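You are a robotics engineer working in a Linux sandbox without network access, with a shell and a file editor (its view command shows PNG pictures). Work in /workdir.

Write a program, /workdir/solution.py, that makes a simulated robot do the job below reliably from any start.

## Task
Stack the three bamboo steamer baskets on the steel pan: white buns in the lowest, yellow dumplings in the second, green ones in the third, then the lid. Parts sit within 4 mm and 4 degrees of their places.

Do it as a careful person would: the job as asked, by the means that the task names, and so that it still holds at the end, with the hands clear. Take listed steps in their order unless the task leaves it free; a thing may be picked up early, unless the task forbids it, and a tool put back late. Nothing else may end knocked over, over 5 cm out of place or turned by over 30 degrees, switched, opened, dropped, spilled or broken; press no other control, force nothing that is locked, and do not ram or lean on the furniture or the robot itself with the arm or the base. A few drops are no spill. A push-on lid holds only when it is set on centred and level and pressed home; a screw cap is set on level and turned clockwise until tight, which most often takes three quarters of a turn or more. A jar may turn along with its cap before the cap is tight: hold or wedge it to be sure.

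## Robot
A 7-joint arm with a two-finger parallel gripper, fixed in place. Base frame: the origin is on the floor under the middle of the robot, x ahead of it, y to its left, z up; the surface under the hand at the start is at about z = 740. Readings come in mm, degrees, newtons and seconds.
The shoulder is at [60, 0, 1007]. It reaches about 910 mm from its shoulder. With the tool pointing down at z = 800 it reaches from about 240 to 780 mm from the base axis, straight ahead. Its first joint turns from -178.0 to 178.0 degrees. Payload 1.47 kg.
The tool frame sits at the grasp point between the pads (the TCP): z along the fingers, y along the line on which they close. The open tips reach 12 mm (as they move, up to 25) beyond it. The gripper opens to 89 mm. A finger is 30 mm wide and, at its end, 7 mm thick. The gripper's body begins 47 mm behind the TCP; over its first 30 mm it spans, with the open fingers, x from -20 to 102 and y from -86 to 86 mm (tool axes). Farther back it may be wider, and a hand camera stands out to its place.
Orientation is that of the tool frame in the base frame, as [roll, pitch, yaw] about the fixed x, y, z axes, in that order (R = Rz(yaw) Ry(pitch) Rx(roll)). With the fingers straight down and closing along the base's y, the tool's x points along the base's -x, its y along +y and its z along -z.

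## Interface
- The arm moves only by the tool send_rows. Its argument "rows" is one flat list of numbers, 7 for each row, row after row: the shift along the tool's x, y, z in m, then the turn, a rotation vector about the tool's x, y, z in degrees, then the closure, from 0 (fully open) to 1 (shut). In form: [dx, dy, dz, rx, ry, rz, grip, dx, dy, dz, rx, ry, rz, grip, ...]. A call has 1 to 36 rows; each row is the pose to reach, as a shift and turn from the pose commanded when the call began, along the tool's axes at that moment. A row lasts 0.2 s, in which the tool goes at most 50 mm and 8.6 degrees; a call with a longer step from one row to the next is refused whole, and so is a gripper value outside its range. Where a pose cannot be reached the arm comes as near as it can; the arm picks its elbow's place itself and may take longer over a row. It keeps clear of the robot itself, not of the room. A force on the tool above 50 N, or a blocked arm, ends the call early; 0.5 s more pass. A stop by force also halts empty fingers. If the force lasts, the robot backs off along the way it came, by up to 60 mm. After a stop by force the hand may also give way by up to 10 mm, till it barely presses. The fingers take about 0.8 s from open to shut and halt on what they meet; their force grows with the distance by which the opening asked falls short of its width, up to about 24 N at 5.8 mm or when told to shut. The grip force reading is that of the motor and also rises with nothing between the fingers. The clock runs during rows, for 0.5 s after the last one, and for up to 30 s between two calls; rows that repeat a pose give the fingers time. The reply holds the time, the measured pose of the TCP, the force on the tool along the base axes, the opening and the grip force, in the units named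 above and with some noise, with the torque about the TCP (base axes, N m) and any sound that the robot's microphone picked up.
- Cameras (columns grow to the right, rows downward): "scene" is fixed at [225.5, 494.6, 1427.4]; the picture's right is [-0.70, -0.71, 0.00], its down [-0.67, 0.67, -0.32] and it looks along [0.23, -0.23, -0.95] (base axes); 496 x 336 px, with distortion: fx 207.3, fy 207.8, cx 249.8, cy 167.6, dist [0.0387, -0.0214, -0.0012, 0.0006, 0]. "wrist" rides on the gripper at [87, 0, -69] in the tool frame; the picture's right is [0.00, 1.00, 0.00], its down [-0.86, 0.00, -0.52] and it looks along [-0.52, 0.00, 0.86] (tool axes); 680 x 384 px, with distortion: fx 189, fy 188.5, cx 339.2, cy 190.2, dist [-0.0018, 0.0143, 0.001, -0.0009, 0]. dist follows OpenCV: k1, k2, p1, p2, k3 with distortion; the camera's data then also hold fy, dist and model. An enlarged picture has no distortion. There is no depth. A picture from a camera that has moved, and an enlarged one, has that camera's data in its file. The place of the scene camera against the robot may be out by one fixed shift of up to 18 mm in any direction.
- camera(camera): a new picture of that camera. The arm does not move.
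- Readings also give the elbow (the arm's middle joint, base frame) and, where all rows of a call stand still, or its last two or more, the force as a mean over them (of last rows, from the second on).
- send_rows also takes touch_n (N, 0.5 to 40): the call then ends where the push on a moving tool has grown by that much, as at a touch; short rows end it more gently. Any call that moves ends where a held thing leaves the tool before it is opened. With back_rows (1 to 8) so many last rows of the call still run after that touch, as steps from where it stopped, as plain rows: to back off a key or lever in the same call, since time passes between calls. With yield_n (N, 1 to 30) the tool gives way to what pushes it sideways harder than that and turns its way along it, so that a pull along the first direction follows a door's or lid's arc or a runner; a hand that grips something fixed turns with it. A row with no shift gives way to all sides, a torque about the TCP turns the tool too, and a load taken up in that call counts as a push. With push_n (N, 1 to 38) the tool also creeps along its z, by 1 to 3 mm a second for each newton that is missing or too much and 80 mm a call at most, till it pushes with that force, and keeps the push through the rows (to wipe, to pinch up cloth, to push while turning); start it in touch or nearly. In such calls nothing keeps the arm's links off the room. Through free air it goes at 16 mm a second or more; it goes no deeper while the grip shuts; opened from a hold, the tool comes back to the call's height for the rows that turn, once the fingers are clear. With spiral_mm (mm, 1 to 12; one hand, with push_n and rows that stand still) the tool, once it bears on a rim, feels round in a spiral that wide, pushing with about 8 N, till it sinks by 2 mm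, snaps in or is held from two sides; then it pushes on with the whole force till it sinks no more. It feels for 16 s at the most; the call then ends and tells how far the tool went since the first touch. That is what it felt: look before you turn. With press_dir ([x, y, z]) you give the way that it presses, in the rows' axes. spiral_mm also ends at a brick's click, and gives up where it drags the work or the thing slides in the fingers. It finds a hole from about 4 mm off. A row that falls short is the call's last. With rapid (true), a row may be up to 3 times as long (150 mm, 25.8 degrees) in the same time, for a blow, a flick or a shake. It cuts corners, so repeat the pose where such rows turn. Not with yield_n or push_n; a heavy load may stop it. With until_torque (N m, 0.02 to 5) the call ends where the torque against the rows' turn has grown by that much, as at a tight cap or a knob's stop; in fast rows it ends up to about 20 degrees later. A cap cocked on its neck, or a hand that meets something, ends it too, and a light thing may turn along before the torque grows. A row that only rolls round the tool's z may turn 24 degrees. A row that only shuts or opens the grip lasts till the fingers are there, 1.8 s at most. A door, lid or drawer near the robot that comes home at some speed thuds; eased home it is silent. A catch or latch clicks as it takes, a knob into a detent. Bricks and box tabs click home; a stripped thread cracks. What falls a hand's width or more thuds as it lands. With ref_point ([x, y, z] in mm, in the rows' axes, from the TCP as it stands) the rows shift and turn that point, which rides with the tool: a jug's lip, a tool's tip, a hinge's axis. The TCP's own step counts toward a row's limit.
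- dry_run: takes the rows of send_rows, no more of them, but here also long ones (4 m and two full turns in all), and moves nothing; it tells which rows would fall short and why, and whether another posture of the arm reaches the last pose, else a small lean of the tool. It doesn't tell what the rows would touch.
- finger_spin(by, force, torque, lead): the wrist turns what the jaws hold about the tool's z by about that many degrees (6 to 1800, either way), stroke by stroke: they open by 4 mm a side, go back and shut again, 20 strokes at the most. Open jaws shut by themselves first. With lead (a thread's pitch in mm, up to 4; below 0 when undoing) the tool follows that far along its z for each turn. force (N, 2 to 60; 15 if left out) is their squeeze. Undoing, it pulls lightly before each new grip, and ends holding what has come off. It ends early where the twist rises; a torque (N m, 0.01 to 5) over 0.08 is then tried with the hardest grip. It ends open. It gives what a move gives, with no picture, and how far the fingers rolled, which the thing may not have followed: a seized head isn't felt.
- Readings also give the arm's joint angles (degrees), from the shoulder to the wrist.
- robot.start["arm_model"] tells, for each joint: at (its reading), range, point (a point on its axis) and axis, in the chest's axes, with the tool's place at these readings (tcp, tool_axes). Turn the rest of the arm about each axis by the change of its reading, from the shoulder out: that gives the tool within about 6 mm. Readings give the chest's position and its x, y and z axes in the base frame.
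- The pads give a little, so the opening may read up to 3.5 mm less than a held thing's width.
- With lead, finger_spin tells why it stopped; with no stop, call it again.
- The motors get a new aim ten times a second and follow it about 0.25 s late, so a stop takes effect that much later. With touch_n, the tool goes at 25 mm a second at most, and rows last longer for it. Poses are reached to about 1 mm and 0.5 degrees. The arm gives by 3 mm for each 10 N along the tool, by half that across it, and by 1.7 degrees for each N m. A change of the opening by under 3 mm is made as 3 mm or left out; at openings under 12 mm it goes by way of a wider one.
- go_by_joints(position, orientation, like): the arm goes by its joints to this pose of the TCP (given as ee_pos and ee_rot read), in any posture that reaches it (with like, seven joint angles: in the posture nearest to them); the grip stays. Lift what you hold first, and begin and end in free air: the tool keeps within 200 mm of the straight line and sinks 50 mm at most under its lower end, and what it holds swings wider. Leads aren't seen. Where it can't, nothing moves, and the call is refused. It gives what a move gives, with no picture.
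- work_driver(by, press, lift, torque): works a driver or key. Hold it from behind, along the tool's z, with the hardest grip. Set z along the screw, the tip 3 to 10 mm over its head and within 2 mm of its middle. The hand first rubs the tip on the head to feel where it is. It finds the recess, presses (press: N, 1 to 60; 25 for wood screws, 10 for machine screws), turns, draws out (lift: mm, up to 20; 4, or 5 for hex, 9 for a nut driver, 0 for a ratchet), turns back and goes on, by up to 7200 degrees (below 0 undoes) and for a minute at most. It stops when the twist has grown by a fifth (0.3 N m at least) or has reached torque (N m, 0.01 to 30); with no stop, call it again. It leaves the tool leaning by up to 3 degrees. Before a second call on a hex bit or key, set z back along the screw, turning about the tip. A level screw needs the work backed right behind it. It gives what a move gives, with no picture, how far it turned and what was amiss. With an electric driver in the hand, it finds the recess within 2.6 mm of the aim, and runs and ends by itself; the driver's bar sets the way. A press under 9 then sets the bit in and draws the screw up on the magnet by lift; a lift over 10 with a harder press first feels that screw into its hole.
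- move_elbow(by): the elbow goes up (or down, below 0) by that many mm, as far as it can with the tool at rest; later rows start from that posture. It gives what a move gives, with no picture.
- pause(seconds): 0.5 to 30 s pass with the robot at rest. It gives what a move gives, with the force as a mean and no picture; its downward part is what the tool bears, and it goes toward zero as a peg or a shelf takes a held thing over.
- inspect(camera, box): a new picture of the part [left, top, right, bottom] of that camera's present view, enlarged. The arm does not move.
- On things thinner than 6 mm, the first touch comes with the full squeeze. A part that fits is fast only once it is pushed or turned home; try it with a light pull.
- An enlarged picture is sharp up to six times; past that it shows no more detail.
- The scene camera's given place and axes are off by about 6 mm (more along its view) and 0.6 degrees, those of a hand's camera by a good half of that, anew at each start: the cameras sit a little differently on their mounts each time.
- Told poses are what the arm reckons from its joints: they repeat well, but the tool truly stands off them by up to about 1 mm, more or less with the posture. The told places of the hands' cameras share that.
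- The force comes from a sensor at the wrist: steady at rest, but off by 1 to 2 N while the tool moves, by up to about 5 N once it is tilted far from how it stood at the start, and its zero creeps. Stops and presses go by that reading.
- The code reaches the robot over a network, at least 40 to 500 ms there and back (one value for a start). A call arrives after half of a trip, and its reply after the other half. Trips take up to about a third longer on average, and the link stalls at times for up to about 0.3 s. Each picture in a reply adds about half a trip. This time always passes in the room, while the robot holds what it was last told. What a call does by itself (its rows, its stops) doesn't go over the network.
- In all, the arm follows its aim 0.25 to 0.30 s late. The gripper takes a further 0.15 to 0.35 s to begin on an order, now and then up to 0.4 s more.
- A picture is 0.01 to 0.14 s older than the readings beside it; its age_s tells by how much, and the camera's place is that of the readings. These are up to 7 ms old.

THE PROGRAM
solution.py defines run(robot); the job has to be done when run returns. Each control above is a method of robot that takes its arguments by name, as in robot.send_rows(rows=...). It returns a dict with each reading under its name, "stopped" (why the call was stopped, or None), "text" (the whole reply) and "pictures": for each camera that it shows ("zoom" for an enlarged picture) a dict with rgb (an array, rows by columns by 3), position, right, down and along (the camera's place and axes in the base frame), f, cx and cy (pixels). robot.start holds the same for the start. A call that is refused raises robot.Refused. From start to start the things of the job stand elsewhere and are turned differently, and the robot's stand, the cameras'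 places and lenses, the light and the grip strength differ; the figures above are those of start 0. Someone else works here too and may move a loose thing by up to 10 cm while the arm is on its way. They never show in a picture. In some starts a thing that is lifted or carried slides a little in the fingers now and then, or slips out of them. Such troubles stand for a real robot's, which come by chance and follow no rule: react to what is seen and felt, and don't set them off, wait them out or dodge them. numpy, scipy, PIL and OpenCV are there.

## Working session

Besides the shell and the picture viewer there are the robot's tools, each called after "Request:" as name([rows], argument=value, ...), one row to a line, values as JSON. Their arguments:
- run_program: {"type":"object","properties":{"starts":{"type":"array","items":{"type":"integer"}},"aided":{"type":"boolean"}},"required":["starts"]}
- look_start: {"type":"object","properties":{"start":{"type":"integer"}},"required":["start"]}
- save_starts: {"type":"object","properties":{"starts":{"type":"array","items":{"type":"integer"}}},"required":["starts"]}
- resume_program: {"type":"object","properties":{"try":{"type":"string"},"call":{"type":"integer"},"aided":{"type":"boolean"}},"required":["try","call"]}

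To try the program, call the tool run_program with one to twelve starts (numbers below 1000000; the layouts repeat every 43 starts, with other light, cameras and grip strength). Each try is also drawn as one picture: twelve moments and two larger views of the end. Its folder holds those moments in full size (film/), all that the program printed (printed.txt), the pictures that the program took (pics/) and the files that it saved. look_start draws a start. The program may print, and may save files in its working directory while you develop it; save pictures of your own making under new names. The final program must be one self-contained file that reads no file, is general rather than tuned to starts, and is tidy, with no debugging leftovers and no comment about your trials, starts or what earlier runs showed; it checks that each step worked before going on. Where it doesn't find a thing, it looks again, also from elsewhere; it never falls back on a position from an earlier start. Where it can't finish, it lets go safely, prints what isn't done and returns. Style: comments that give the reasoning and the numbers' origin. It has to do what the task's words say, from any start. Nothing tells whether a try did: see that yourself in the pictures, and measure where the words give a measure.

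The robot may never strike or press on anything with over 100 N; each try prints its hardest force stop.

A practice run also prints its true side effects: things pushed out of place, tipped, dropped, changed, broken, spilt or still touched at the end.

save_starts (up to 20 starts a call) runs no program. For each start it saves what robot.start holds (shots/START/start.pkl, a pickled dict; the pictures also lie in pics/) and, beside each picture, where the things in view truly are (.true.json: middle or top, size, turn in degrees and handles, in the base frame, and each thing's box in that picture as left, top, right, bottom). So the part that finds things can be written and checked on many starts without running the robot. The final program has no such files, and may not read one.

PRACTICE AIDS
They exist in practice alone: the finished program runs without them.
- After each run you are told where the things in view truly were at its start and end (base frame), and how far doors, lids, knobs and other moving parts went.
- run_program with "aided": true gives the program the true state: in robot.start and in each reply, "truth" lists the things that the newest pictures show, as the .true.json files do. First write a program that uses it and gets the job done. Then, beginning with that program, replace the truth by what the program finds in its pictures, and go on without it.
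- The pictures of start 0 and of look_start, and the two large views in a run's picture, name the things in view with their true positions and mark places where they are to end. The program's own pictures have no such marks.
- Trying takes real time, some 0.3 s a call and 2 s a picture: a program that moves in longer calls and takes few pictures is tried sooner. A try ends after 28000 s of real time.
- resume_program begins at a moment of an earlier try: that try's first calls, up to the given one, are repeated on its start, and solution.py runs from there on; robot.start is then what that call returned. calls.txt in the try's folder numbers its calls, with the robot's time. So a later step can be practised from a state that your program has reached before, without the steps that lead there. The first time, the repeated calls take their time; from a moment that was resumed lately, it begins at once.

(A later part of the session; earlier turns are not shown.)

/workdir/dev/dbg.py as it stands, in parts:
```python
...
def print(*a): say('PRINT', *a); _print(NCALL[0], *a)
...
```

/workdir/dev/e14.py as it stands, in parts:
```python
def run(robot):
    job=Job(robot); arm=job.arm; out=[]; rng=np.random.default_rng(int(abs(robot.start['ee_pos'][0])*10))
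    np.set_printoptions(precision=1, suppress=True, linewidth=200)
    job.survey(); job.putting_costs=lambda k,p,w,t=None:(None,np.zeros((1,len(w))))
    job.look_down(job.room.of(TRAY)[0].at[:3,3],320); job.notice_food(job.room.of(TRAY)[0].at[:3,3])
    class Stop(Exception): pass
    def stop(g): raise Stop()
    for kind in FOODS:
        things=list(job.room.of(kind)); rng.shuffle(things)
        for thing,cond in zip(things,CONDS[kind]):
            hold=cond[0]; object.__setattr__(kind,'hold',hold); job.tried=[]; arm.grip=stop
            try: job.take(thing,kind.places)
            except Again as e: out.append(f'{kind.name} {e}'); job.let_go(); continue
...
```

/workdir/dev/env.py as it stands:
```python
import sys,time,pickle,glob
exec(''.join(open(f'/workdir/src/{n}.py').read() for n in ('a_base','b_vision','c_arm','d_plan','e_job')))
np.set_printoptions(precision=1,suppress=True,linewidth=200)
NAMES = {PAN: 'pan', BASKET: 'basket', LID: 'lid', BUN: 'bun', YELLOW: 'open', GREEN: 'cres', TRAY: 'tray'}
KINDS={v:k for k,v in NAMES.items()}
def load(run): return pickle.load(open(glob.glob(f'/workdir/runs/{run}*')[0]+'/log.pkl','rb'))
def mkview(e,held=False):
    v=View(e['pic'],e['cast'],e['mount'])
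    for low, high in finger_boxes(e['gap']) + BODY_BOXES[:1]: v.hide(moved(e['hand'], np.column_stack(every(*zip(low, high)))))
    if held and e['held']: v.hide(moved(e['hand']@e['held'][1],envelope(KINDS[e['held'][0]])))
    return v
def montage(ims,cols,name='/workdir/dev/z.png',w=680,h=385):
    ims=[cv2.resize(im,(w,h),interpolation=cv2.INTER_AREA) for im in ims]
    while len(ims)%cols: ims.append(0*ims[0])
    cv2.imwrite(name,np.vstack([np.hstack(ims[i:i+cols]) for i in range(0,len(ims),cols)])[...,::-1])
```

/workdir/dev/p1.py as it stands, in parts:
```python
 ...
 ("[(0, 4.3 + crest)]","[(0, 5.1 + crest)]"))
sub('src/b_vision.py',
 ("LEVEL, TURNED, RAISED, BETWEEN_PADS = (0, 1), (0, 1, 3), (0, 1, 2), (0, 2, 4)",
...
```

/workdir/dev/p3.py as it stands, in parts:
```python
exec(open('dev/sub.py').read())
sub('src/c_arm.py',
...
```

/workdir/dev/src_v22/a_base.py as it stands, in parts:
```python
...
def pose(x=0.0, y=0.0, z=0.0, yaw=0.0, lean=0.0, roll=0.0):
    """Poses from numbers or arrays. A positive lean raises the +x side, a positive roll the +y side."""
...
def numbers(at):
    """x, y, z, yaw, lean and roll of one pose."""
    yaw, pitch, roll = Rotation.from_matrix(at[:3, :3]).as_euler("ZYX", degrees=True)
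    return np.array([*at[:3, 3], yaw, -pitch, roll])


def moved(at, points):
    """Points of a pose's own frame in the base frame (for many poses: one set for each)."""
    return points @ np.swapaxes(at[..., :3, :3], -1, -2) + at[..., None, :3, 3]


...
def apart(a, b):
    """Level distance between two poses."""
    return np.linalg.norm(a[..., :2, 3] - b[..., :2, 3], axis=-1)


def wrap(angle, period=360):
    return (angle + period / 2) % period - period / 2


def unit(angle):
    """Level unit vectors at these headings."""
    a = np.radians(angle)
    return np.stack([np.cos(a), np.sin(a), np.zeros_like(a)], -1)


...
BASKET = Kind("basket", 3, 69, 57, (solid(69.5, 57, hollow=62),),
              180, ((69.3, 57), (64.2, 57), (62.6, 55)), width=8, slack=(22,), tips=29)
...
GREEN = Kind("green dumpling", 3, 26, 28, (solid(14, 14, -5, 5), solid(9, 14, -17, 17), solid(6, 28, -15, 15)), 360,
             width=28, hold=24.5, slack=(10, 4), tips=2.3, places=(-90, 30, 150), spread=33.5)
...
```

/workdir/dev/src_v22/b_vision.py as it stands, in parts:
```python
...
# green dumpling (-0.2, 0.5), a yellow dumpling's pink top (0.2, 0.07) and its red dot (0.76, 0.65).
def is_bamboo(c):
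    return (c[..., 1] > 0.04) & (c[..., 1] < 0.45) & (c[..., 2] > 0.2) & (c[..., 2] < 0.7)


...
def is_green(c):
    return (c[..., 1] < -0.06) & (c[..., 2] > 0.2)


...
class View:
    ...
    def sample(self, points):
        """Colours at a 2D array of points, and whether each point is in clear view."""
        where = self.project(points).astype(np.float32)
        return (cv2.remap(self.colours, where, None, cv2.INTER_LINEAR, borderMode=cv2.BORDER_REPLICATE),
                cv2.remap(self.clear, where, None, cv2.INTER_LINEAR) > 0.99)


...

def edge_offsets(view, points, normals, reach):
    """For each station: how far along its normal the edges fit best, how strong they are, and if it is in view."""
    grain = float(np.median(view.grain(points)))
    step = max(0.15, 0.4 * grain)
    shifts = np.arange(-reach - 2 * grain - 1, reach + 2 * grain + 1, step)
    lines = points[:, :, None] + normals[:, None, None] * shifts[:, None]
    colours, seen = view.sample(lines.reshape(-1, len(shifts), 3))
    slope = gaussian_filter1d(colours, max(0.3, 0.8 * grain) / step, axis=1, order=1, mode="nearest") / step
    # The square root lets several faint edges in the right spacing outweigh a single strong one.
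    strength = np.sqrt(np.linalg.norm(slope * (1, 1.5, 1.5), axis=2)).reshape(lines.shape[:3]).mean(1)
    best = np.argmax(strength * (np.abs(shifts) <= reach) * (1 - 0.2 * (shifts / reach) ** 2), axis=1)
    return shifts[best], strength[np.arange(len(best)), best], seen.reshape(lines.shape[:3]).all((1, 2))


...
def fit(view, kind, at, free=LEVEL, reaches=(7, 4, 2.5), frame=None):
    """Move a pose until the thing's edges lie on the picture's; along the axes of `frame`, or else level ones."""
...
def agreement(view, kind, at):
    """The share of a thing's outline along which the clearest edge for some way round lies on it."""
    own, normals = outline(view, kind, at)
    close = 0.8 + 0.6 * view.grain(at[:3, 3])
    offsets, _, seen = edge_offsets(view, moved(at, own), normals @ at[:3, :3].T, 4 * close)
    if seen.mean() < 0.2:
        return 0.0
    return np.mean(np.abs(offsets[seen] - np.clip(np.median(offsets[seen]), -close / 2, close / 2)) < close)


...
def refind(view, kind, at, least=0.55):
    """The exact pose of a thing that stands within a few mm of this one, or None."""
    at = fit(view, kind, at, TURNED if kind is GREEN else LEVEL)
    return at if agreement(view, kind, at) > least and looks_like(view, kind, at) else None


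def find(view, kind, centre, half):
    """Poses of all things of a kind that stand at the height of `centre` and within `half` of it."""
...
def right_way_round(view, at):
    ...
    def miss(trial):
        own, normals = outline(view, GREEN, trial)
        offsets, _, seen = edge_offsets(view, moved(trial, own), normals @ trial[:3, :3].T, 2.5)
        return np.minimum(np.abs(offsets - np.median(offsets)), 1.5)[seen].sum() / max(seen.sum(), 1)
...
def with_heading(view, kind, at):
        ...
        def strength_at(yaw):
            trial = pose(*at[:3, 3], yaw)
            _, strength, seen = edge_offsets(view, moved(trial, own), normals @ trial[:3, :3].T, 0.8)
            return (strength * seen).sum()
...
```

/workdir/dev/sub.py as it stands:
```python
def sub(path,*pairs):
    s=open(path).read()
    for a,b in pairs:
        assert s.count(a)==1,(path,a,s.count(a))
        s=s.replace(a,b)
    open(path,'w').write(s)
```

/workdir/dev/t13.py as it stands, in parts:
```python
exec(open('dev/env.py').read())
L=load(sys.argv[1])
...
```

```bash
cd /workdir; cut -c1-520 runs/038_start*/trace.txt | sort -s -k1,6
```

```text
green dumpling (24.4, 9, 5, 1.5) events 0 of 12: 161.0s,25.9/0.1>25.9/0.0 [up [0. 0. 0.] tilt 0>0] 179.8s,25.2/0.5>25.2/0.0 188.3s,24.5/0.5>24.5/0.9 196.3s,24.5/0.3>24.5/0.1 204.7s,24.8/0.2>24.8/0.3 212.9s,24.8/0.7>24.8/0.2 [up [ 0.  0. 10.] tilt 0>0] 231.7s,24.8/0.4>24.8/0.5 239.8s,25.2/0.2>25.2/0.2 248.2s,24.5/0.6>24.5/0.7 256.4s,24.5/1.0>24.5/0.7 264.7s,24.5/0.5>24.5/0.9 272.8s,24.8/0.5>24.8/0.7
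green dumpling (24.4, 9, 5, 1.5) events 0 of 12: 134.9s,25.2/1.0>25.2/1.6 [up [ 0.  0. 11.] tilt 1>1] 150.5s,25.2/2.0>25.2/1.7 157.4s,25.7/0.1>25.7/0.1 164.3s,24.8/0.4>24.8/0.3 171.2s,24.8/0.1>24.8/0.2 178.1s,25.2/0.1>25.2/0.0 [up [ 0.  0. 11.] tilt 1>1] 193.8s,24.5/0.6>24.5/0.3 201.0s,24.5/0.5>24.5/0.9 207.9s,24.5/0.1>24.5/0.6 214.8s,24.8/0.7>24.8/0.1 221.7s,24.8/0.4>24.8/0.1 228.6s,24.8/0.4>24.8/0.1
green dumpling (24.4, 9, 6, 28.4) events 0 of 12: 3.0s,25.9/3.3>25.6/2.1 g24.8 f[-0.5 -0.5  5.3] [up [-1. -1.  0.] tilt 3>0] 3.0s,25.6/2.7>25.9/3.8 g24.1 f[ 0.3 -1.3  6.2] 3.0s,25.9/3.4>25.9/3.4 g24.5 f[ 0.  -1.7  7.9] 2.9s,25.9/3.1>25.6/1.8 g24.5 f[-0.5 -1.   6.8] 3.1s,25.6/3.3>25.6/3.7 g24.5 f[-0.5 -0.4  6.3] 3.1s,25.9/4.1>25.2/1.6 g24.5 f[-0.8 -1.2  9. ] [up [0. 0. 8.] tilt 1>1] 3.0s,25.9/2.2>25.6/2.0 g24.8 f[-0.7 -1.5  5.5] 3.1s,25.6/2.8>25.6/3.0 g24.5 f[-0.1 -1.4  6.5] 3.1s,25.6/3.5>25.6/3.3 g24.1 f[-0.1 -1.5 
green dumpling (24.4, 9, 6, 28.4) events 1 of 3: 2.7s,26.0/2.6>26.0/1.7 g24.8 f[-0.4 -1.1  4.8] [up [ 0. -1.  1.] tilt 2>0] 2.8s,26.0/2.4>26.0/3.4 g24.5 f[ 0.3 -1.8  7.1] *2.7s,26.4/3.4>26.9/4.7 g24.8 f[ 0.5 -1.7  9.8]
green dumpling (26.8, 9, 0) events 0 of 12: 34.5s,27.4/0.5>27.4/0.2 [up [ 0.  1. 10.] tilt 1>1] 53.0s,27.7/0.2>27.7/0.2 60.6s,26.6/0.6>26.6/0.3 68.3s,26.6/0.8>26.6/0.8 75.9s,27.4/0.3>27.4/0.4 83.5s,27.4/0.2>27.4/0.2 [up [0. 0. 9.] tilt 0>0] 101.7s,27.4/0.3>27.4/0.6 109.8s,27.4/0.2>27.7/0.2 117.5s,26.6/1.0>26.6/0.8 125.1s,26.6/0.5>26.6/0.3 132.7s,27.4/0.5>27.4/0.3 140.7s,27.4/0.2>27.4/0.2
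green dumpling (26.8, 9, 0) events 0 of 12: 32.8s,27.5/0.1>27.5/1.3 [up [ 0.  0. 10.] tilt 0>0] 47.8s,26.9/0.3>26.9/0.6 54.2s,26.9/0.5>26.9/0.3 60.5s,27.2/0.8>27.2/0.4 66.8s,27.2/0.6>27.2/0.0 73.3s,27.2/0.1>27.2/0.5 [up [ 0.  0. 10.] tilt 0>0] 88.5s,27.2/0.2>27.2/0.7 95.0s,27.2/0.3>27.2/0.4 101.3s,27.5/0.0>27.5/0.1 107.6s,26.9/0.5>26.9/0.1 114.0s,26.9/0.8>26.9/0.4 120.3s,27.2/0.4>27.2/0.4
white bun (39.4, 9, 5, 1.4) events 1 of 12: 2.4s,40.7/1.6>40.7/1.1 [up [ 0.  0. 10.] tilt 0>0] 2.9s,41.0/0.3>41.0/1.3 2.4s,40.0/0.7>40.0/1.3 2.4s,40.3/1.2>40.3/0.9 3.0s,41.0/0.6>41.0/0.3 3.0s,41.0/0.7>41.0/0.8 [up [ 0. -1. 10.] tilt 0>0] *2.9s,41.8/0.1>41.8/0.9 2.5s,40.0/0.7>40.0/0.6 2.5s,40.3/1.1>40.3/0.8 3.0s,41.0/0.8>41.0/0.3 3.0s,41.0/0.9>41.0/0.7 3.2s,41.0/0.3>41.0/1.1
white bun (39.4, 9, 5, 1.4) events 2 of 9: 2.7s,41.1/0.1>41.1/0.2 [up [ 0. -1. 10.] tilt 0>0] 2.2s,40.0/0.6>40.0/1.0 2.1s,40.5/1.1>40.5/1.0 *2.1s,41.7/0.2>41.7/0.5 2.1s,40.0/0.6>40.0/1.0 2.1s,40.5/0.8>40.5/0.9 [up [ 0.  0. 10.] tilt 0>0] 2.1s,39.6/1.4>39.6/1.3 2.2s,40.0/0.7>40.0/1.4 *2.6s,42.0/0.1>42.0/0.3
white bun (40.4, 9, 6, 43.4) events 0 of 12: 3.1s,41.8/1.8>41.8/1.8 g40.3 f[-0.8  0.2  4.2] [up [0. 0. 1.] tilt 1>0] 3.1s,41.8/1.7>42.1/1.4 g40.7 f[-0.2 -0.1  4. ] 3.0s,41.8/2.1>42.1/1.8 g40.7 f[-0.7 -1.   5.2] 3.0s,42.1/2.3>42.1/1.9 g40.7 f[-0.5 -1.5  5.7] 3.1s,41.8/2.0>42.1/2.3 g40.7 f[-0.6 -0.9  4.1] 3.0s,41.0/1.7>41.8/1.7 g40.7 f[ 0.2 -0.4  3.9] [up [-1. -1.  1.] tilt 1>0] 3.0s,40.3/1.1>40.7/1.6 g40.0 f[ 0.1 -0.1  2.7] 3.3s,40.7/1.0>41.0/0.3 g40.7 f[-0.7  0.3  1.9] 3.2s,40.3/1.0>40.3/0.5 g40.0 f[-0.1  0.1  2.2]
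white bun (40.4, 9, 6, 43.4) events 0 of 12: 2.7s,40.8/3.1>40.5/0.5 g40.0 f[-0.2  0.4  3.2] [up [ 0.  0. 10.] tilt 0>0] 2.9s,40.8/2.0>40.8/0.7 g40.5 f[0.4 1.  1.4] 2.7s,41.1/1.2>40.8/0.5 g40.5 f[0.3 0.3 0.5] 2.7s,41.1/1.0>41.1/0.2 g40.8 f[-0.1 -0.3  1. ] 2.7s,40.8/1.8>40.5/0.9 g40.0 f[0.1 0.2 1.7] 2.7s,40.8/0.9>40.8/1.0 g40.5 f[0.2 0.4 1. ] [up [ 0.  0. 10.] tilt 0>0] 2.7s,41.1/1.0>41.1/0.4 g40.8 f[0.6 0.3 1.5] 2.8s,40.5/1.4>40.5/1.1 g40.0 f[0.3 0.3 1.7] 2.7s,40.8/1.5>40.8/0.9 g40.5 f[0.2 0.9 1.1] 2.8s,41.1/2.0>41.
white bun (41.8, 9, 0) events 2 of 4: 31.0s,42.5/0.6>42.5/0.8 [up [ 0.  0. 10.] tilt 0>0] *49.6s,!42.1/0.8>42.1/0.6 59.1s,42.5/0.9>42.1/0.7 *68.2s,!49.3/1.1>42.5/0.9
white bun (41.8, 9, 0) events 2 of 5: 27.7s,41.7/1.2>41.1/0.7 [up [ 0. -1. 10.] tilt 0>0] 42.7s,41.7/1.9>41.1/1.2 *49.8s,!42.0/0.4>42.0/0.3 58.0s,41.7/0.9>41.1/1.2 *65.2s,!42.3/0.6>42.3/0.4
yellow dumpling (29.4, 9, 5, 1.3) events 1 of 7: 97.8s,29.5/1.3>29.5/1.5 [up [0. 0. 9.] tilt 0>0] 116.7s,29.9/1.2>29.9/1.5 125.5s,30.2/0.6>31.0/0.9 133.8s,29.9/1.4>29.9/1.0 142.0s,29.5/0.9>29.5/0.2 150.3s,29.9/0.7>29.9/1.4 [up [0. 0. 9.] tilt 0>0] *169.6s,31.7/0.2>31.7/0.0
yellow dumpling (29.4, 9, 5, 1.3) events 0 of 12: 197.3s,30.2/0.9>30.2/0.7 [up [ 0.  0. 10.] tilt 0>0] 216.3s,29.5/1.8>29.5/1.9 224.5s,29.9/1.1>29.9/1.2 232.6s,29.5/1.1>29.5/1.4 240.7s,29.9/0.7>29.9/1.4 248.9s,29.5/1.7>29.5/1.5 [up [ 0. -1. 10.] tilt 0>0] 267.8s,29.9/1.3>29.9/1.4 276.0s,29.5/1.1>29.5/1.2 284.2s,29.9/0.9>29.9/0.9 292.5s,30.2/0.6>30.2/0.7 300.7s,29.9/1.2>29.9/1.4 308.9s,30.2/0.8>29.9/0.5
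yellow dumpling (29.4, 9, 5, 1.3) events 1 of 7: 92.3s,29.9/2.1>29.9/1.3 [up [-1. -1. 10.] tilt 0>0] 108.0s,30.4/1.9>30.4/1.5 114.8s,29.9/1.7>29.9/1.0 121.9s,30.4/1.4>30.4/0.9 128.8s,29.9/1.1>29.9/0.9 135.7s,29.9/1.6>29.9/2.1 [up [ 0.  0. 10.] tilt 0>0] *151.8s,31.6/8.4>!40.5/0.1
yellow dumpling (29.4, 9, 5, 1.3) events 1 of 12: 179.2s,29.2/2.6>29.2/2.4 [up [ 0.  0. 10.] tilt 0>0] 195.1s,29.6/2.1>29.6/1.7 202.0s,30.4/1.8>30.4/1.0 209.4s,31.3/1.1>31.3/0.7 216.3s,31.3/0.3>31.3/0.4 223.2s,29.6/0.6>29.6/1.2 [up [ 1.  1. 10.] tilt 0>0] 238.8s,29.9/1.0>29.9/0.3 245.8s,30.4/0.7>30.4/0.7 252.7s,29.6/1.4>29.6/1.1 259.6s,29.9/0.9>29.9/0.5 266.3s,30.8/0.7>30.8/0.7 *273.1s,32.0/0.0>32.0/0.1
yellow dumpling (30.4, 9, 6, 33.4) events 0 of 12: 3.0s,31.0/1.5>30.2/1.0 g29.9 f[0.4 0.  1.2] [up [ 0.  1. 10.] tilt 0>0] 3.0s,31.7/2.5>31.0/1.2 g30.2 f[-0.8 -0.6 10.2] 3.0s,30.2/0.8>30.2/0.4 g29.9 f[ 0.4 -0.4  1.1] 3.1s,31.0/0.3>31.0/0.9 g30.2 f[ 0.  -0.3  1. ] 3.0s,31.0/1.2>31.3/1.7 g30.2 f[ 0.2 -0.3  0.9] 3.1s,30.2/0.9>30.2/1.3 g29.9 f[ 0.  -0.1  0.4] [up [ 0.  0. 10.] tilt 0>0] 3.1s,31.0/0.8>31.0/0.4 g30.2 f[ 0.1 -0.4  1.1] 3.1s,31.0/1.5>31.3/1.2 g30.2 f[0.2 0.1 0.8] 3.1s,31.3/2.8>31.3/3.3 g29.9 f[-1.2 -2.   9
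yellow dumpling (30.4, 9, 6, 33.4) events 0 of 12: 2.7s,30.8/2.4>30.8/2.8 g29.9 f[-0.8 -1.9 10.3] [up [ 0. -2.  3.] tilt 3>1] 2.7s,30.8/1.9>31.3/2.3 g29.9 f[-1.  -1.9 11.1] 2.7s,31.6/3.7>32.0/4.4 g30.4 f[-0.3 -3.6 14. ] 2.8s,31.3/2.1>31.3/1.6 g30.4 f[ 0.3 -0.1  2.5] 2.7s,30.4/0.8>30.8/1.8 g29.9 f[-0.8  0.   5.5] 2.7s,31.6/2.8>31.3/1.2 g30.8 f[0.  0.7 3.9] [up [0. 1. 5.] tilt 3>4] 2.7s,30.8/1.4>30.8/1.6 g30.4 f[-0.8  0.4  4.7] 2.8s,31.6/2.2>31.3/1.0 g30.8 f[-0.2  0.3  3.4] 2.7s,30.4/1.1>30.4/1.0 g29.9 f[-0.4 -0.5  6
yellow dumpling (31.8, 9, 0) events 0 of 12: 27.5s,32.0/0.7>32.0/0.4 [up [ 0.  0. 10.] tilt 0>0] 46.2s,32.4/0.8>32.4/1.1 53.7s,32.0/0.4>32.0/0.3 61.6s,32.0/0.8>32.0/0.8 69.2s,32.4/0.8>32.4/0.9 77.0s,31.7/0.7>31.7/0.9 [up [ 0. -1. 10.] tilt 0>0] 95.1s,32.0/1.2>32.0/1.2 102.6s,32.4/0.7>32.4/0.9 110.3s,32.4/0.7>32.4/0.3 118.2s,31.7/1.1>31.7/0.8 125.7s,32.0/0.5>32.0/1.0 133.4s,32.4/0.4>32.4/0.1
yellow dumpling (31.8, 9, 0) events 0 of 12: 24.7s,32.5/0.7>32.5/0.2 [up [ 0.  0. 10.] tilt 0>0] 40.2s,32.5/0.8>32.5/0.5 46.5s,31.6/1.0>31.6/0.3 52.8s,32.0/0.4>32.0/0.7 59.1s,32.5/0.8>32.5/0.8 65.4s,32.5/1.0>32.8/0.6 [up [ 0.  1. 10.] tilt 0>0] 80.5s,31.6/1.3>32.0/0.8 86.8s,32.0/0.7>32.0/0.5 93.1s,32.5/1.0>32.5/0.4 99.6s,31.6/1.1>31.6/0.5 105.9s,32.0/1.1>32.0/0.8 112.2s,32.5/0.8>32.5/0.6
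```

```bash
cd /workdir && cat > dev/t14.py <<'EOF'
exec(open('dev/env.py').read())
np.set_printoptions(precision=2)
SP={'bun':((4,9,14),20),'open':((6,8),29),'cres':((3,7),14)}
import os
for d in sorted(glob.glob('runs/02[12]_*'))+sys.argv[1:]:
    if not os.path.exists(d+'/log.pkl'): continue
    L=pickle.load(open(d+'/log.pkl','rb')); S={}
    for e in L:
        who=e['who'][-2]
        if who not in('review','notice_food') or not e['truth']: continue
        v=None
        for t in e['truth']:
            n=[k for k in SP if k in t['name']]
            if not n or t['tilt']>3: continue
            n=n[0]; K=KINDS[n]; c=np.array(t['centre'],float)
            inb=c[2]>790
            if (who=='review')!=inb: continue
            if inb and any(('basket' in u['name'] or 'lid' in u['name']) and u['centre'][2]>c[2]+20 for u in e['truth']): continue
            v=v or mkview(e); at=pose(*c[:2],c[2]-K.height/2,t['yaw'])
            col,seen=v.sample(moved(at,np.stack([unit(np.arange(0,360,10))*r+(0,0,SP[n][1]) for r in SP[n][0]])))
            if seen.mean()>.8: S.setdefault((n,'B' if inb else 'T'),[]).append(col[seen])
        if who=='review':
            B=[t for t in e['truth'] if 'basket' in t['name'] and t['centre'][2]>800]
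            if B and not any('lid' in u['name'] and u['centre'][2]>900 for u in e['truth']):
                t=max(B,key=lambda t:t['centre'][2]); c=np.array(t['centre'],float)
                if not any(any(k in u['name'] for k in SP) and u['centre'][2]>c[2]-10 for u in e['truth']):
                    v=v or mkview(e); col,seen=v.sample(moved(pose(*c[:2],c[2]-17),np.stack([unit(np.arange(0,360,5))*r for r in (15,25,35,45)])))
                    S.setdefault(('floor','B'),[]).append(col[seen])
    o=d[5:]
    for k in sorted(S):
        a=np.vstack(S[k]); o+=' | %s%s '%k+' '.join('%.2f..%.2f'%tuple(np.percentile(a[:,i],(10,90))) for i in (1,2))
    print(o.replace('0.','.'))
EOF
python3 dev/t14.py
```

```text
021_start15 | bunB .04...08 .05...11 | bunT .02...04 .03...06 | cresB -.22..-.11 .53...73 | cresT -.23..-.19 .47...64 | floorB .2...29 .32...45 | openB .18...26 .08...11 | openT .16...23 .05...09
021_start18 | bunB .04...08 .05...11 | bunT .02...05 .04...08 | cresB -.2..-.07 .51...70 | cresT -.24..-.18 .5...66 | floorB .2...29 .34...47 | openB .2...26 .07...11 | openT .19...26 .07...10
021_start21 | bunB .03...07 .04...10 | bunT .02...04 .04...06 | cresB -.22..-.11 .51...69 | cresT -.23..-.17 .45...63 | floorB .22...29 .37...46 | openB .18...26 .07...10 | openT .14...24 .06...08
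021_start33 | bunB .04...07 .05...12 | bunT .03...05 .04...08 | cresB -.21..-.10 .53...76 | cresT -.22..-.18 .47...65 | floorB .21...30 .34...48 | openB .2...27 .08...11 | openT .17...25 .07...10
021_start6 | bunB .03...07 .04...11 | bunT .03...04 .03...06 | cresT -.23..-.17 .48...68 | floorB .21...30 .35...50 | openB .19...25 .07...10 | openT .16...24 .05...09
021_start9 | bunB .04...08 .06...13 | bunT .03...05 .04...08 | cresT -.23..-.17 .36...62 | floorB .21...30 .36...49 | openT .18...28 .06...12
022_start1 | bunB .04...08 .04...12 | bunT .02...04 .03...06 | cresB -.2..-.10 .51...74 | cresT -.23..-.17 .48...67 | floorB .21...30 .34...47 | openB .19...30 .07...13 | openT .17...30 .06...14
022_start10 | bunB .04...08 .05...11 | bunT .03...05 .04...07 | cresB -.21..-.12 .52...73 | cresT -.22..-.18 .48...65 | floorB .22...31 .37...49 | openB .19...27 .07...11 | openT .17...26 .07...10
022_start2 | bunB .04...07 .04...11 | bunT .03...05 .03...07 | cresB -.2..-.12 .53...79 | cresT -.23..-.18 .47...64 | floorB .22...30 .37...50 | openB .18...26 .07...11 | openT .17...25 .05...09
022_start4 | bunB .04...06 .05...10 | bunT .02...04 .04...07 | cresB -.21..-.11 .52...68 | cresT -.22..-.15 .37...61 | floorB .21...28 .35...45 | openB .17...24 .07...11 | openT .16...23 .05...09
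022_start5 | bunB .04...08 .05...13 | bunT .03...04 .04...07 | cresB -.19..-.03 .54...75 | cresT -.23..-.19 .51...65 | floorB .21...29 .34...46 | openB .18...27 .08...14 | openT .17...26 .06...12
022_start6 | bunB .03...07 .04...11 | bunT .03...04 .04...07 | cresB -.22..-.14 .54...75 | cresT -.23..-.18 .48...68 | floorB .22...31 .36...50 | openB .17...26 .07...10 | openT .16...24 .05...09
022_start8 | bunB .03...08 .05...13 | bunT .03...04 .04...07 | cresB -.2..-.01 .5...74 | cresT -.23..-.18 .48...67 | floorB .22...31 .34...48 | openB .19...27 .08...12 | openT .17...25 .06...12
022_start9 | bunB .04...08 .06...12 | bunT .03...05 .04...08 | cresB -.22..-.11 .53...69 | cresT -.23..-.17 .35...62 | floorB .21...29 .35...48 | openB .2...27 .07...12 | openT .18...28 .06...12
```

```bash
cd /workdir && cp -r src dev/src_v23 && cat > dev/p4.py <<'EOF'
exec(open('dev/sub.py').read())
sub('src/b_vision.py',
('''    return (c[..., 1] < -0.06) & (c[..., 2] > 0.2)
''','''    return (c @ GREENNESS > 0.3) & (c[..., 1] < 0.13) & (c[..., 2] > 0.1)
'''),
('''def is_bamboo(c):''','''GREENNESS = np.float32([0, -2, 1])    # about 0.9 on a green dumpling, and 0 on both bamboo and the tray


def is_bamboo(c):'''),
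('def edge_offsets(view, points, normals, reach):','def edge_offsets(view, kind, points, normals, reach):'),
('''    strength = np.sqrt(np.linalg.norm(slope * (1, 1.5, 1.5), axis=2)).reshape(lines.shape[:3]).mean(1)
''','''    slope = np.maximum(-slope @ GREENNESS, 0) if kind is GREEN and SIGNED else np.linalg.norm(slope * (1, 1.5, 1.5), axis=2)
    strength = np.sqrt(slope).reshape(lines.shape[:3]).mean(1)
'''),
('edge_offsets(view, points, normals, reach)\n','edge_offsets(view, kind, points, normals, reach)\n'),
('edge_offsets(view, moved(at, own), normals @ at','edge_offsets(view, kind, moved(at, own), normals @ at'),
('edge_offsets(view, moved(trial, own), normals @ trial[:3, :3].T, 2.5)','edge_offsets(view, GREEN, moved(trial, own), normals @ trial[:3, :3].T, 2.5)'),
('edge_offsets(view, moved(trial, own), normals @ trial[:3, :3].T, 0.8)','edge_offsets(view, kind, moved(trial, own), normals @ trial[:3, :3].T, 0.8)'),
)
EOF
python3 dev/p4.py; cat > dev/t15.py <<'EOF'
exec(open('dev/env.py').read())
import os
np.set_printoptions(precision=2)
R={}
for d in sorted(glob.glob('runs/02[12]_*')):
    L=pickle.load(open(d+'/log.pkl','rb'))
    for e in L:
        who=e['who'][-2]
        if who not in('review','take','notice_food') or not e['truth']: continue
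        T=[t for t in e['truth'] if 'cres' in t['name'] and t['tilt']<3 and (t['centre'][2]>890)==(who=='review')]
        if who=='take': T=[t for t in T if np.linalg.norm(np.array(e['args'][0])-t['centre'])<8]
        if who=='notice_food' and (e['call']<40 or not any('basket' in t['name'] and t['centre'][2]>900 for t in e['truth'])): continue
        if not T or any('lid' in t['name'] and t['centre'][2]>900 for t in e['truth']): continue
        v=mkview(e); off=np.zeros(3)
        if who=='review':
            b=max([t for t in e['truth'] if 'basket' in t['name']],key=lambda t:t['centre'][2]); a=pose(*b['centre'][:2],884); off=(fit(v,BASKET,a)-a)[:3,3]
        for SIGNED in (0,1):
            foot=895 if who=='review' else 744
            found=find(v,GREEN,np.r_[np.mean([t['centre'][:2] for t in T],0),foot],45 if who=='review' else 120) if who!='take' else [x for x in [refind(v,GREEN,pose(*T[0]['centre'][:2],foot,T[0]['yaw'])@pose(1,-1,0,2))] if x is not None]
            for t in T:
                a=pose(*(np.array(t['centre'][:2])+off[:2]),foot,t['yaw']); f=[x for x in found if apart(x,a)<6]
                if not f: R.setdefault((who,SIGNED,'miss'),[]).append((d[5:],e['call'])); continue
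                q=numbers(np.linalg.inv(a)@f[0]); R.setdefault((who,SIGNED),[]).append([q[0],q[1],wrap(q[3],180),abs(q[3])>90,agreement(v,GREEN,f[0])])
for k in sorted(R,key=str):
    if len(k)==3: print(k,R[k])
    else: a=np.array(R[k]); print(k,len(a),'mean',a.mean(0),'sd',a.std(0),'min',a.min(0),'max',a.max(0))
EOF
python3 dev/t15.py
```

```text
('notice_food', 0) 75 mean [-0.4   0.05  0.24  0.    1.  ] sd [1.15 0.88 0.55 0.   0.01] min [-3.36 -1.84 -1.18  0.    0.93] max [1.71 1.63 1.35 0.   1.  ]
('notice_food', 1) 75 mean [-0.55 -0.31 -0.01  0.    0.94] sd [1.14 1.   1.37 0.   0.05] min [-3.58 -2.52 -2.62  0.    0.81] max [1.5  1.47 3.11 0.   1.  ]
('review', 0) 112 mean [-0.02  0.28  0.1   0.    0.9 ] sd [0.42 0.42 0.46 0.   0.07] min [-1.09 -0.72 -1.03  0.    0.74] max [0.67 1.31 1.33 0.   1.  ]
('review', 0, 'miss') [('022_start8', 245), ('022_start8', 290), ('022_start9', 242), ('022_start9', 261), ('022_start9', 261)]
('review', 1) 101 mean [-0.23  1.09 -1.    0.    0.82] sd [0.6  0.7  1.47 0.   0.06] min [-1.83 -1.06 -4.81  0.    0.72] max [1.11 2.36 2.01 0.   0.99]
('review', 1, 'miss') [('021_start18', 310), ('021_start18', 310), ('021_start18', 326), ('021_start18', 328), ('021_start18', 328), ('021_start21', 253), ('021_start33', 259), ('022_start1', 443), ('022_start10', 242), ('022_start10', 260), ('022_start2', 271), ('022_start5', 336), ('022_start8', 290), ('022_start9', 224), ('022_start9', 261), ('022_start9', 261)]
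('take', 0) 37 mean [-0.16  0.25 -0.12  0.    1.  ] sd [1.3  0.92 0.56 0.   0.01] min [-3.82 -1.5  -1.02  0.    0.92] max [1.83 1.7  1.01 0.   1.  ]
('take', 1) 37 mean [-0.11  0.21 -0.15  0.    0.99] sd [1.3  0.92 0.59 0.   0.01] min [-3.8  -1.61 -1.22  0.    0.94] max [1.89 1.6  0.97 0.   1.  ]
```

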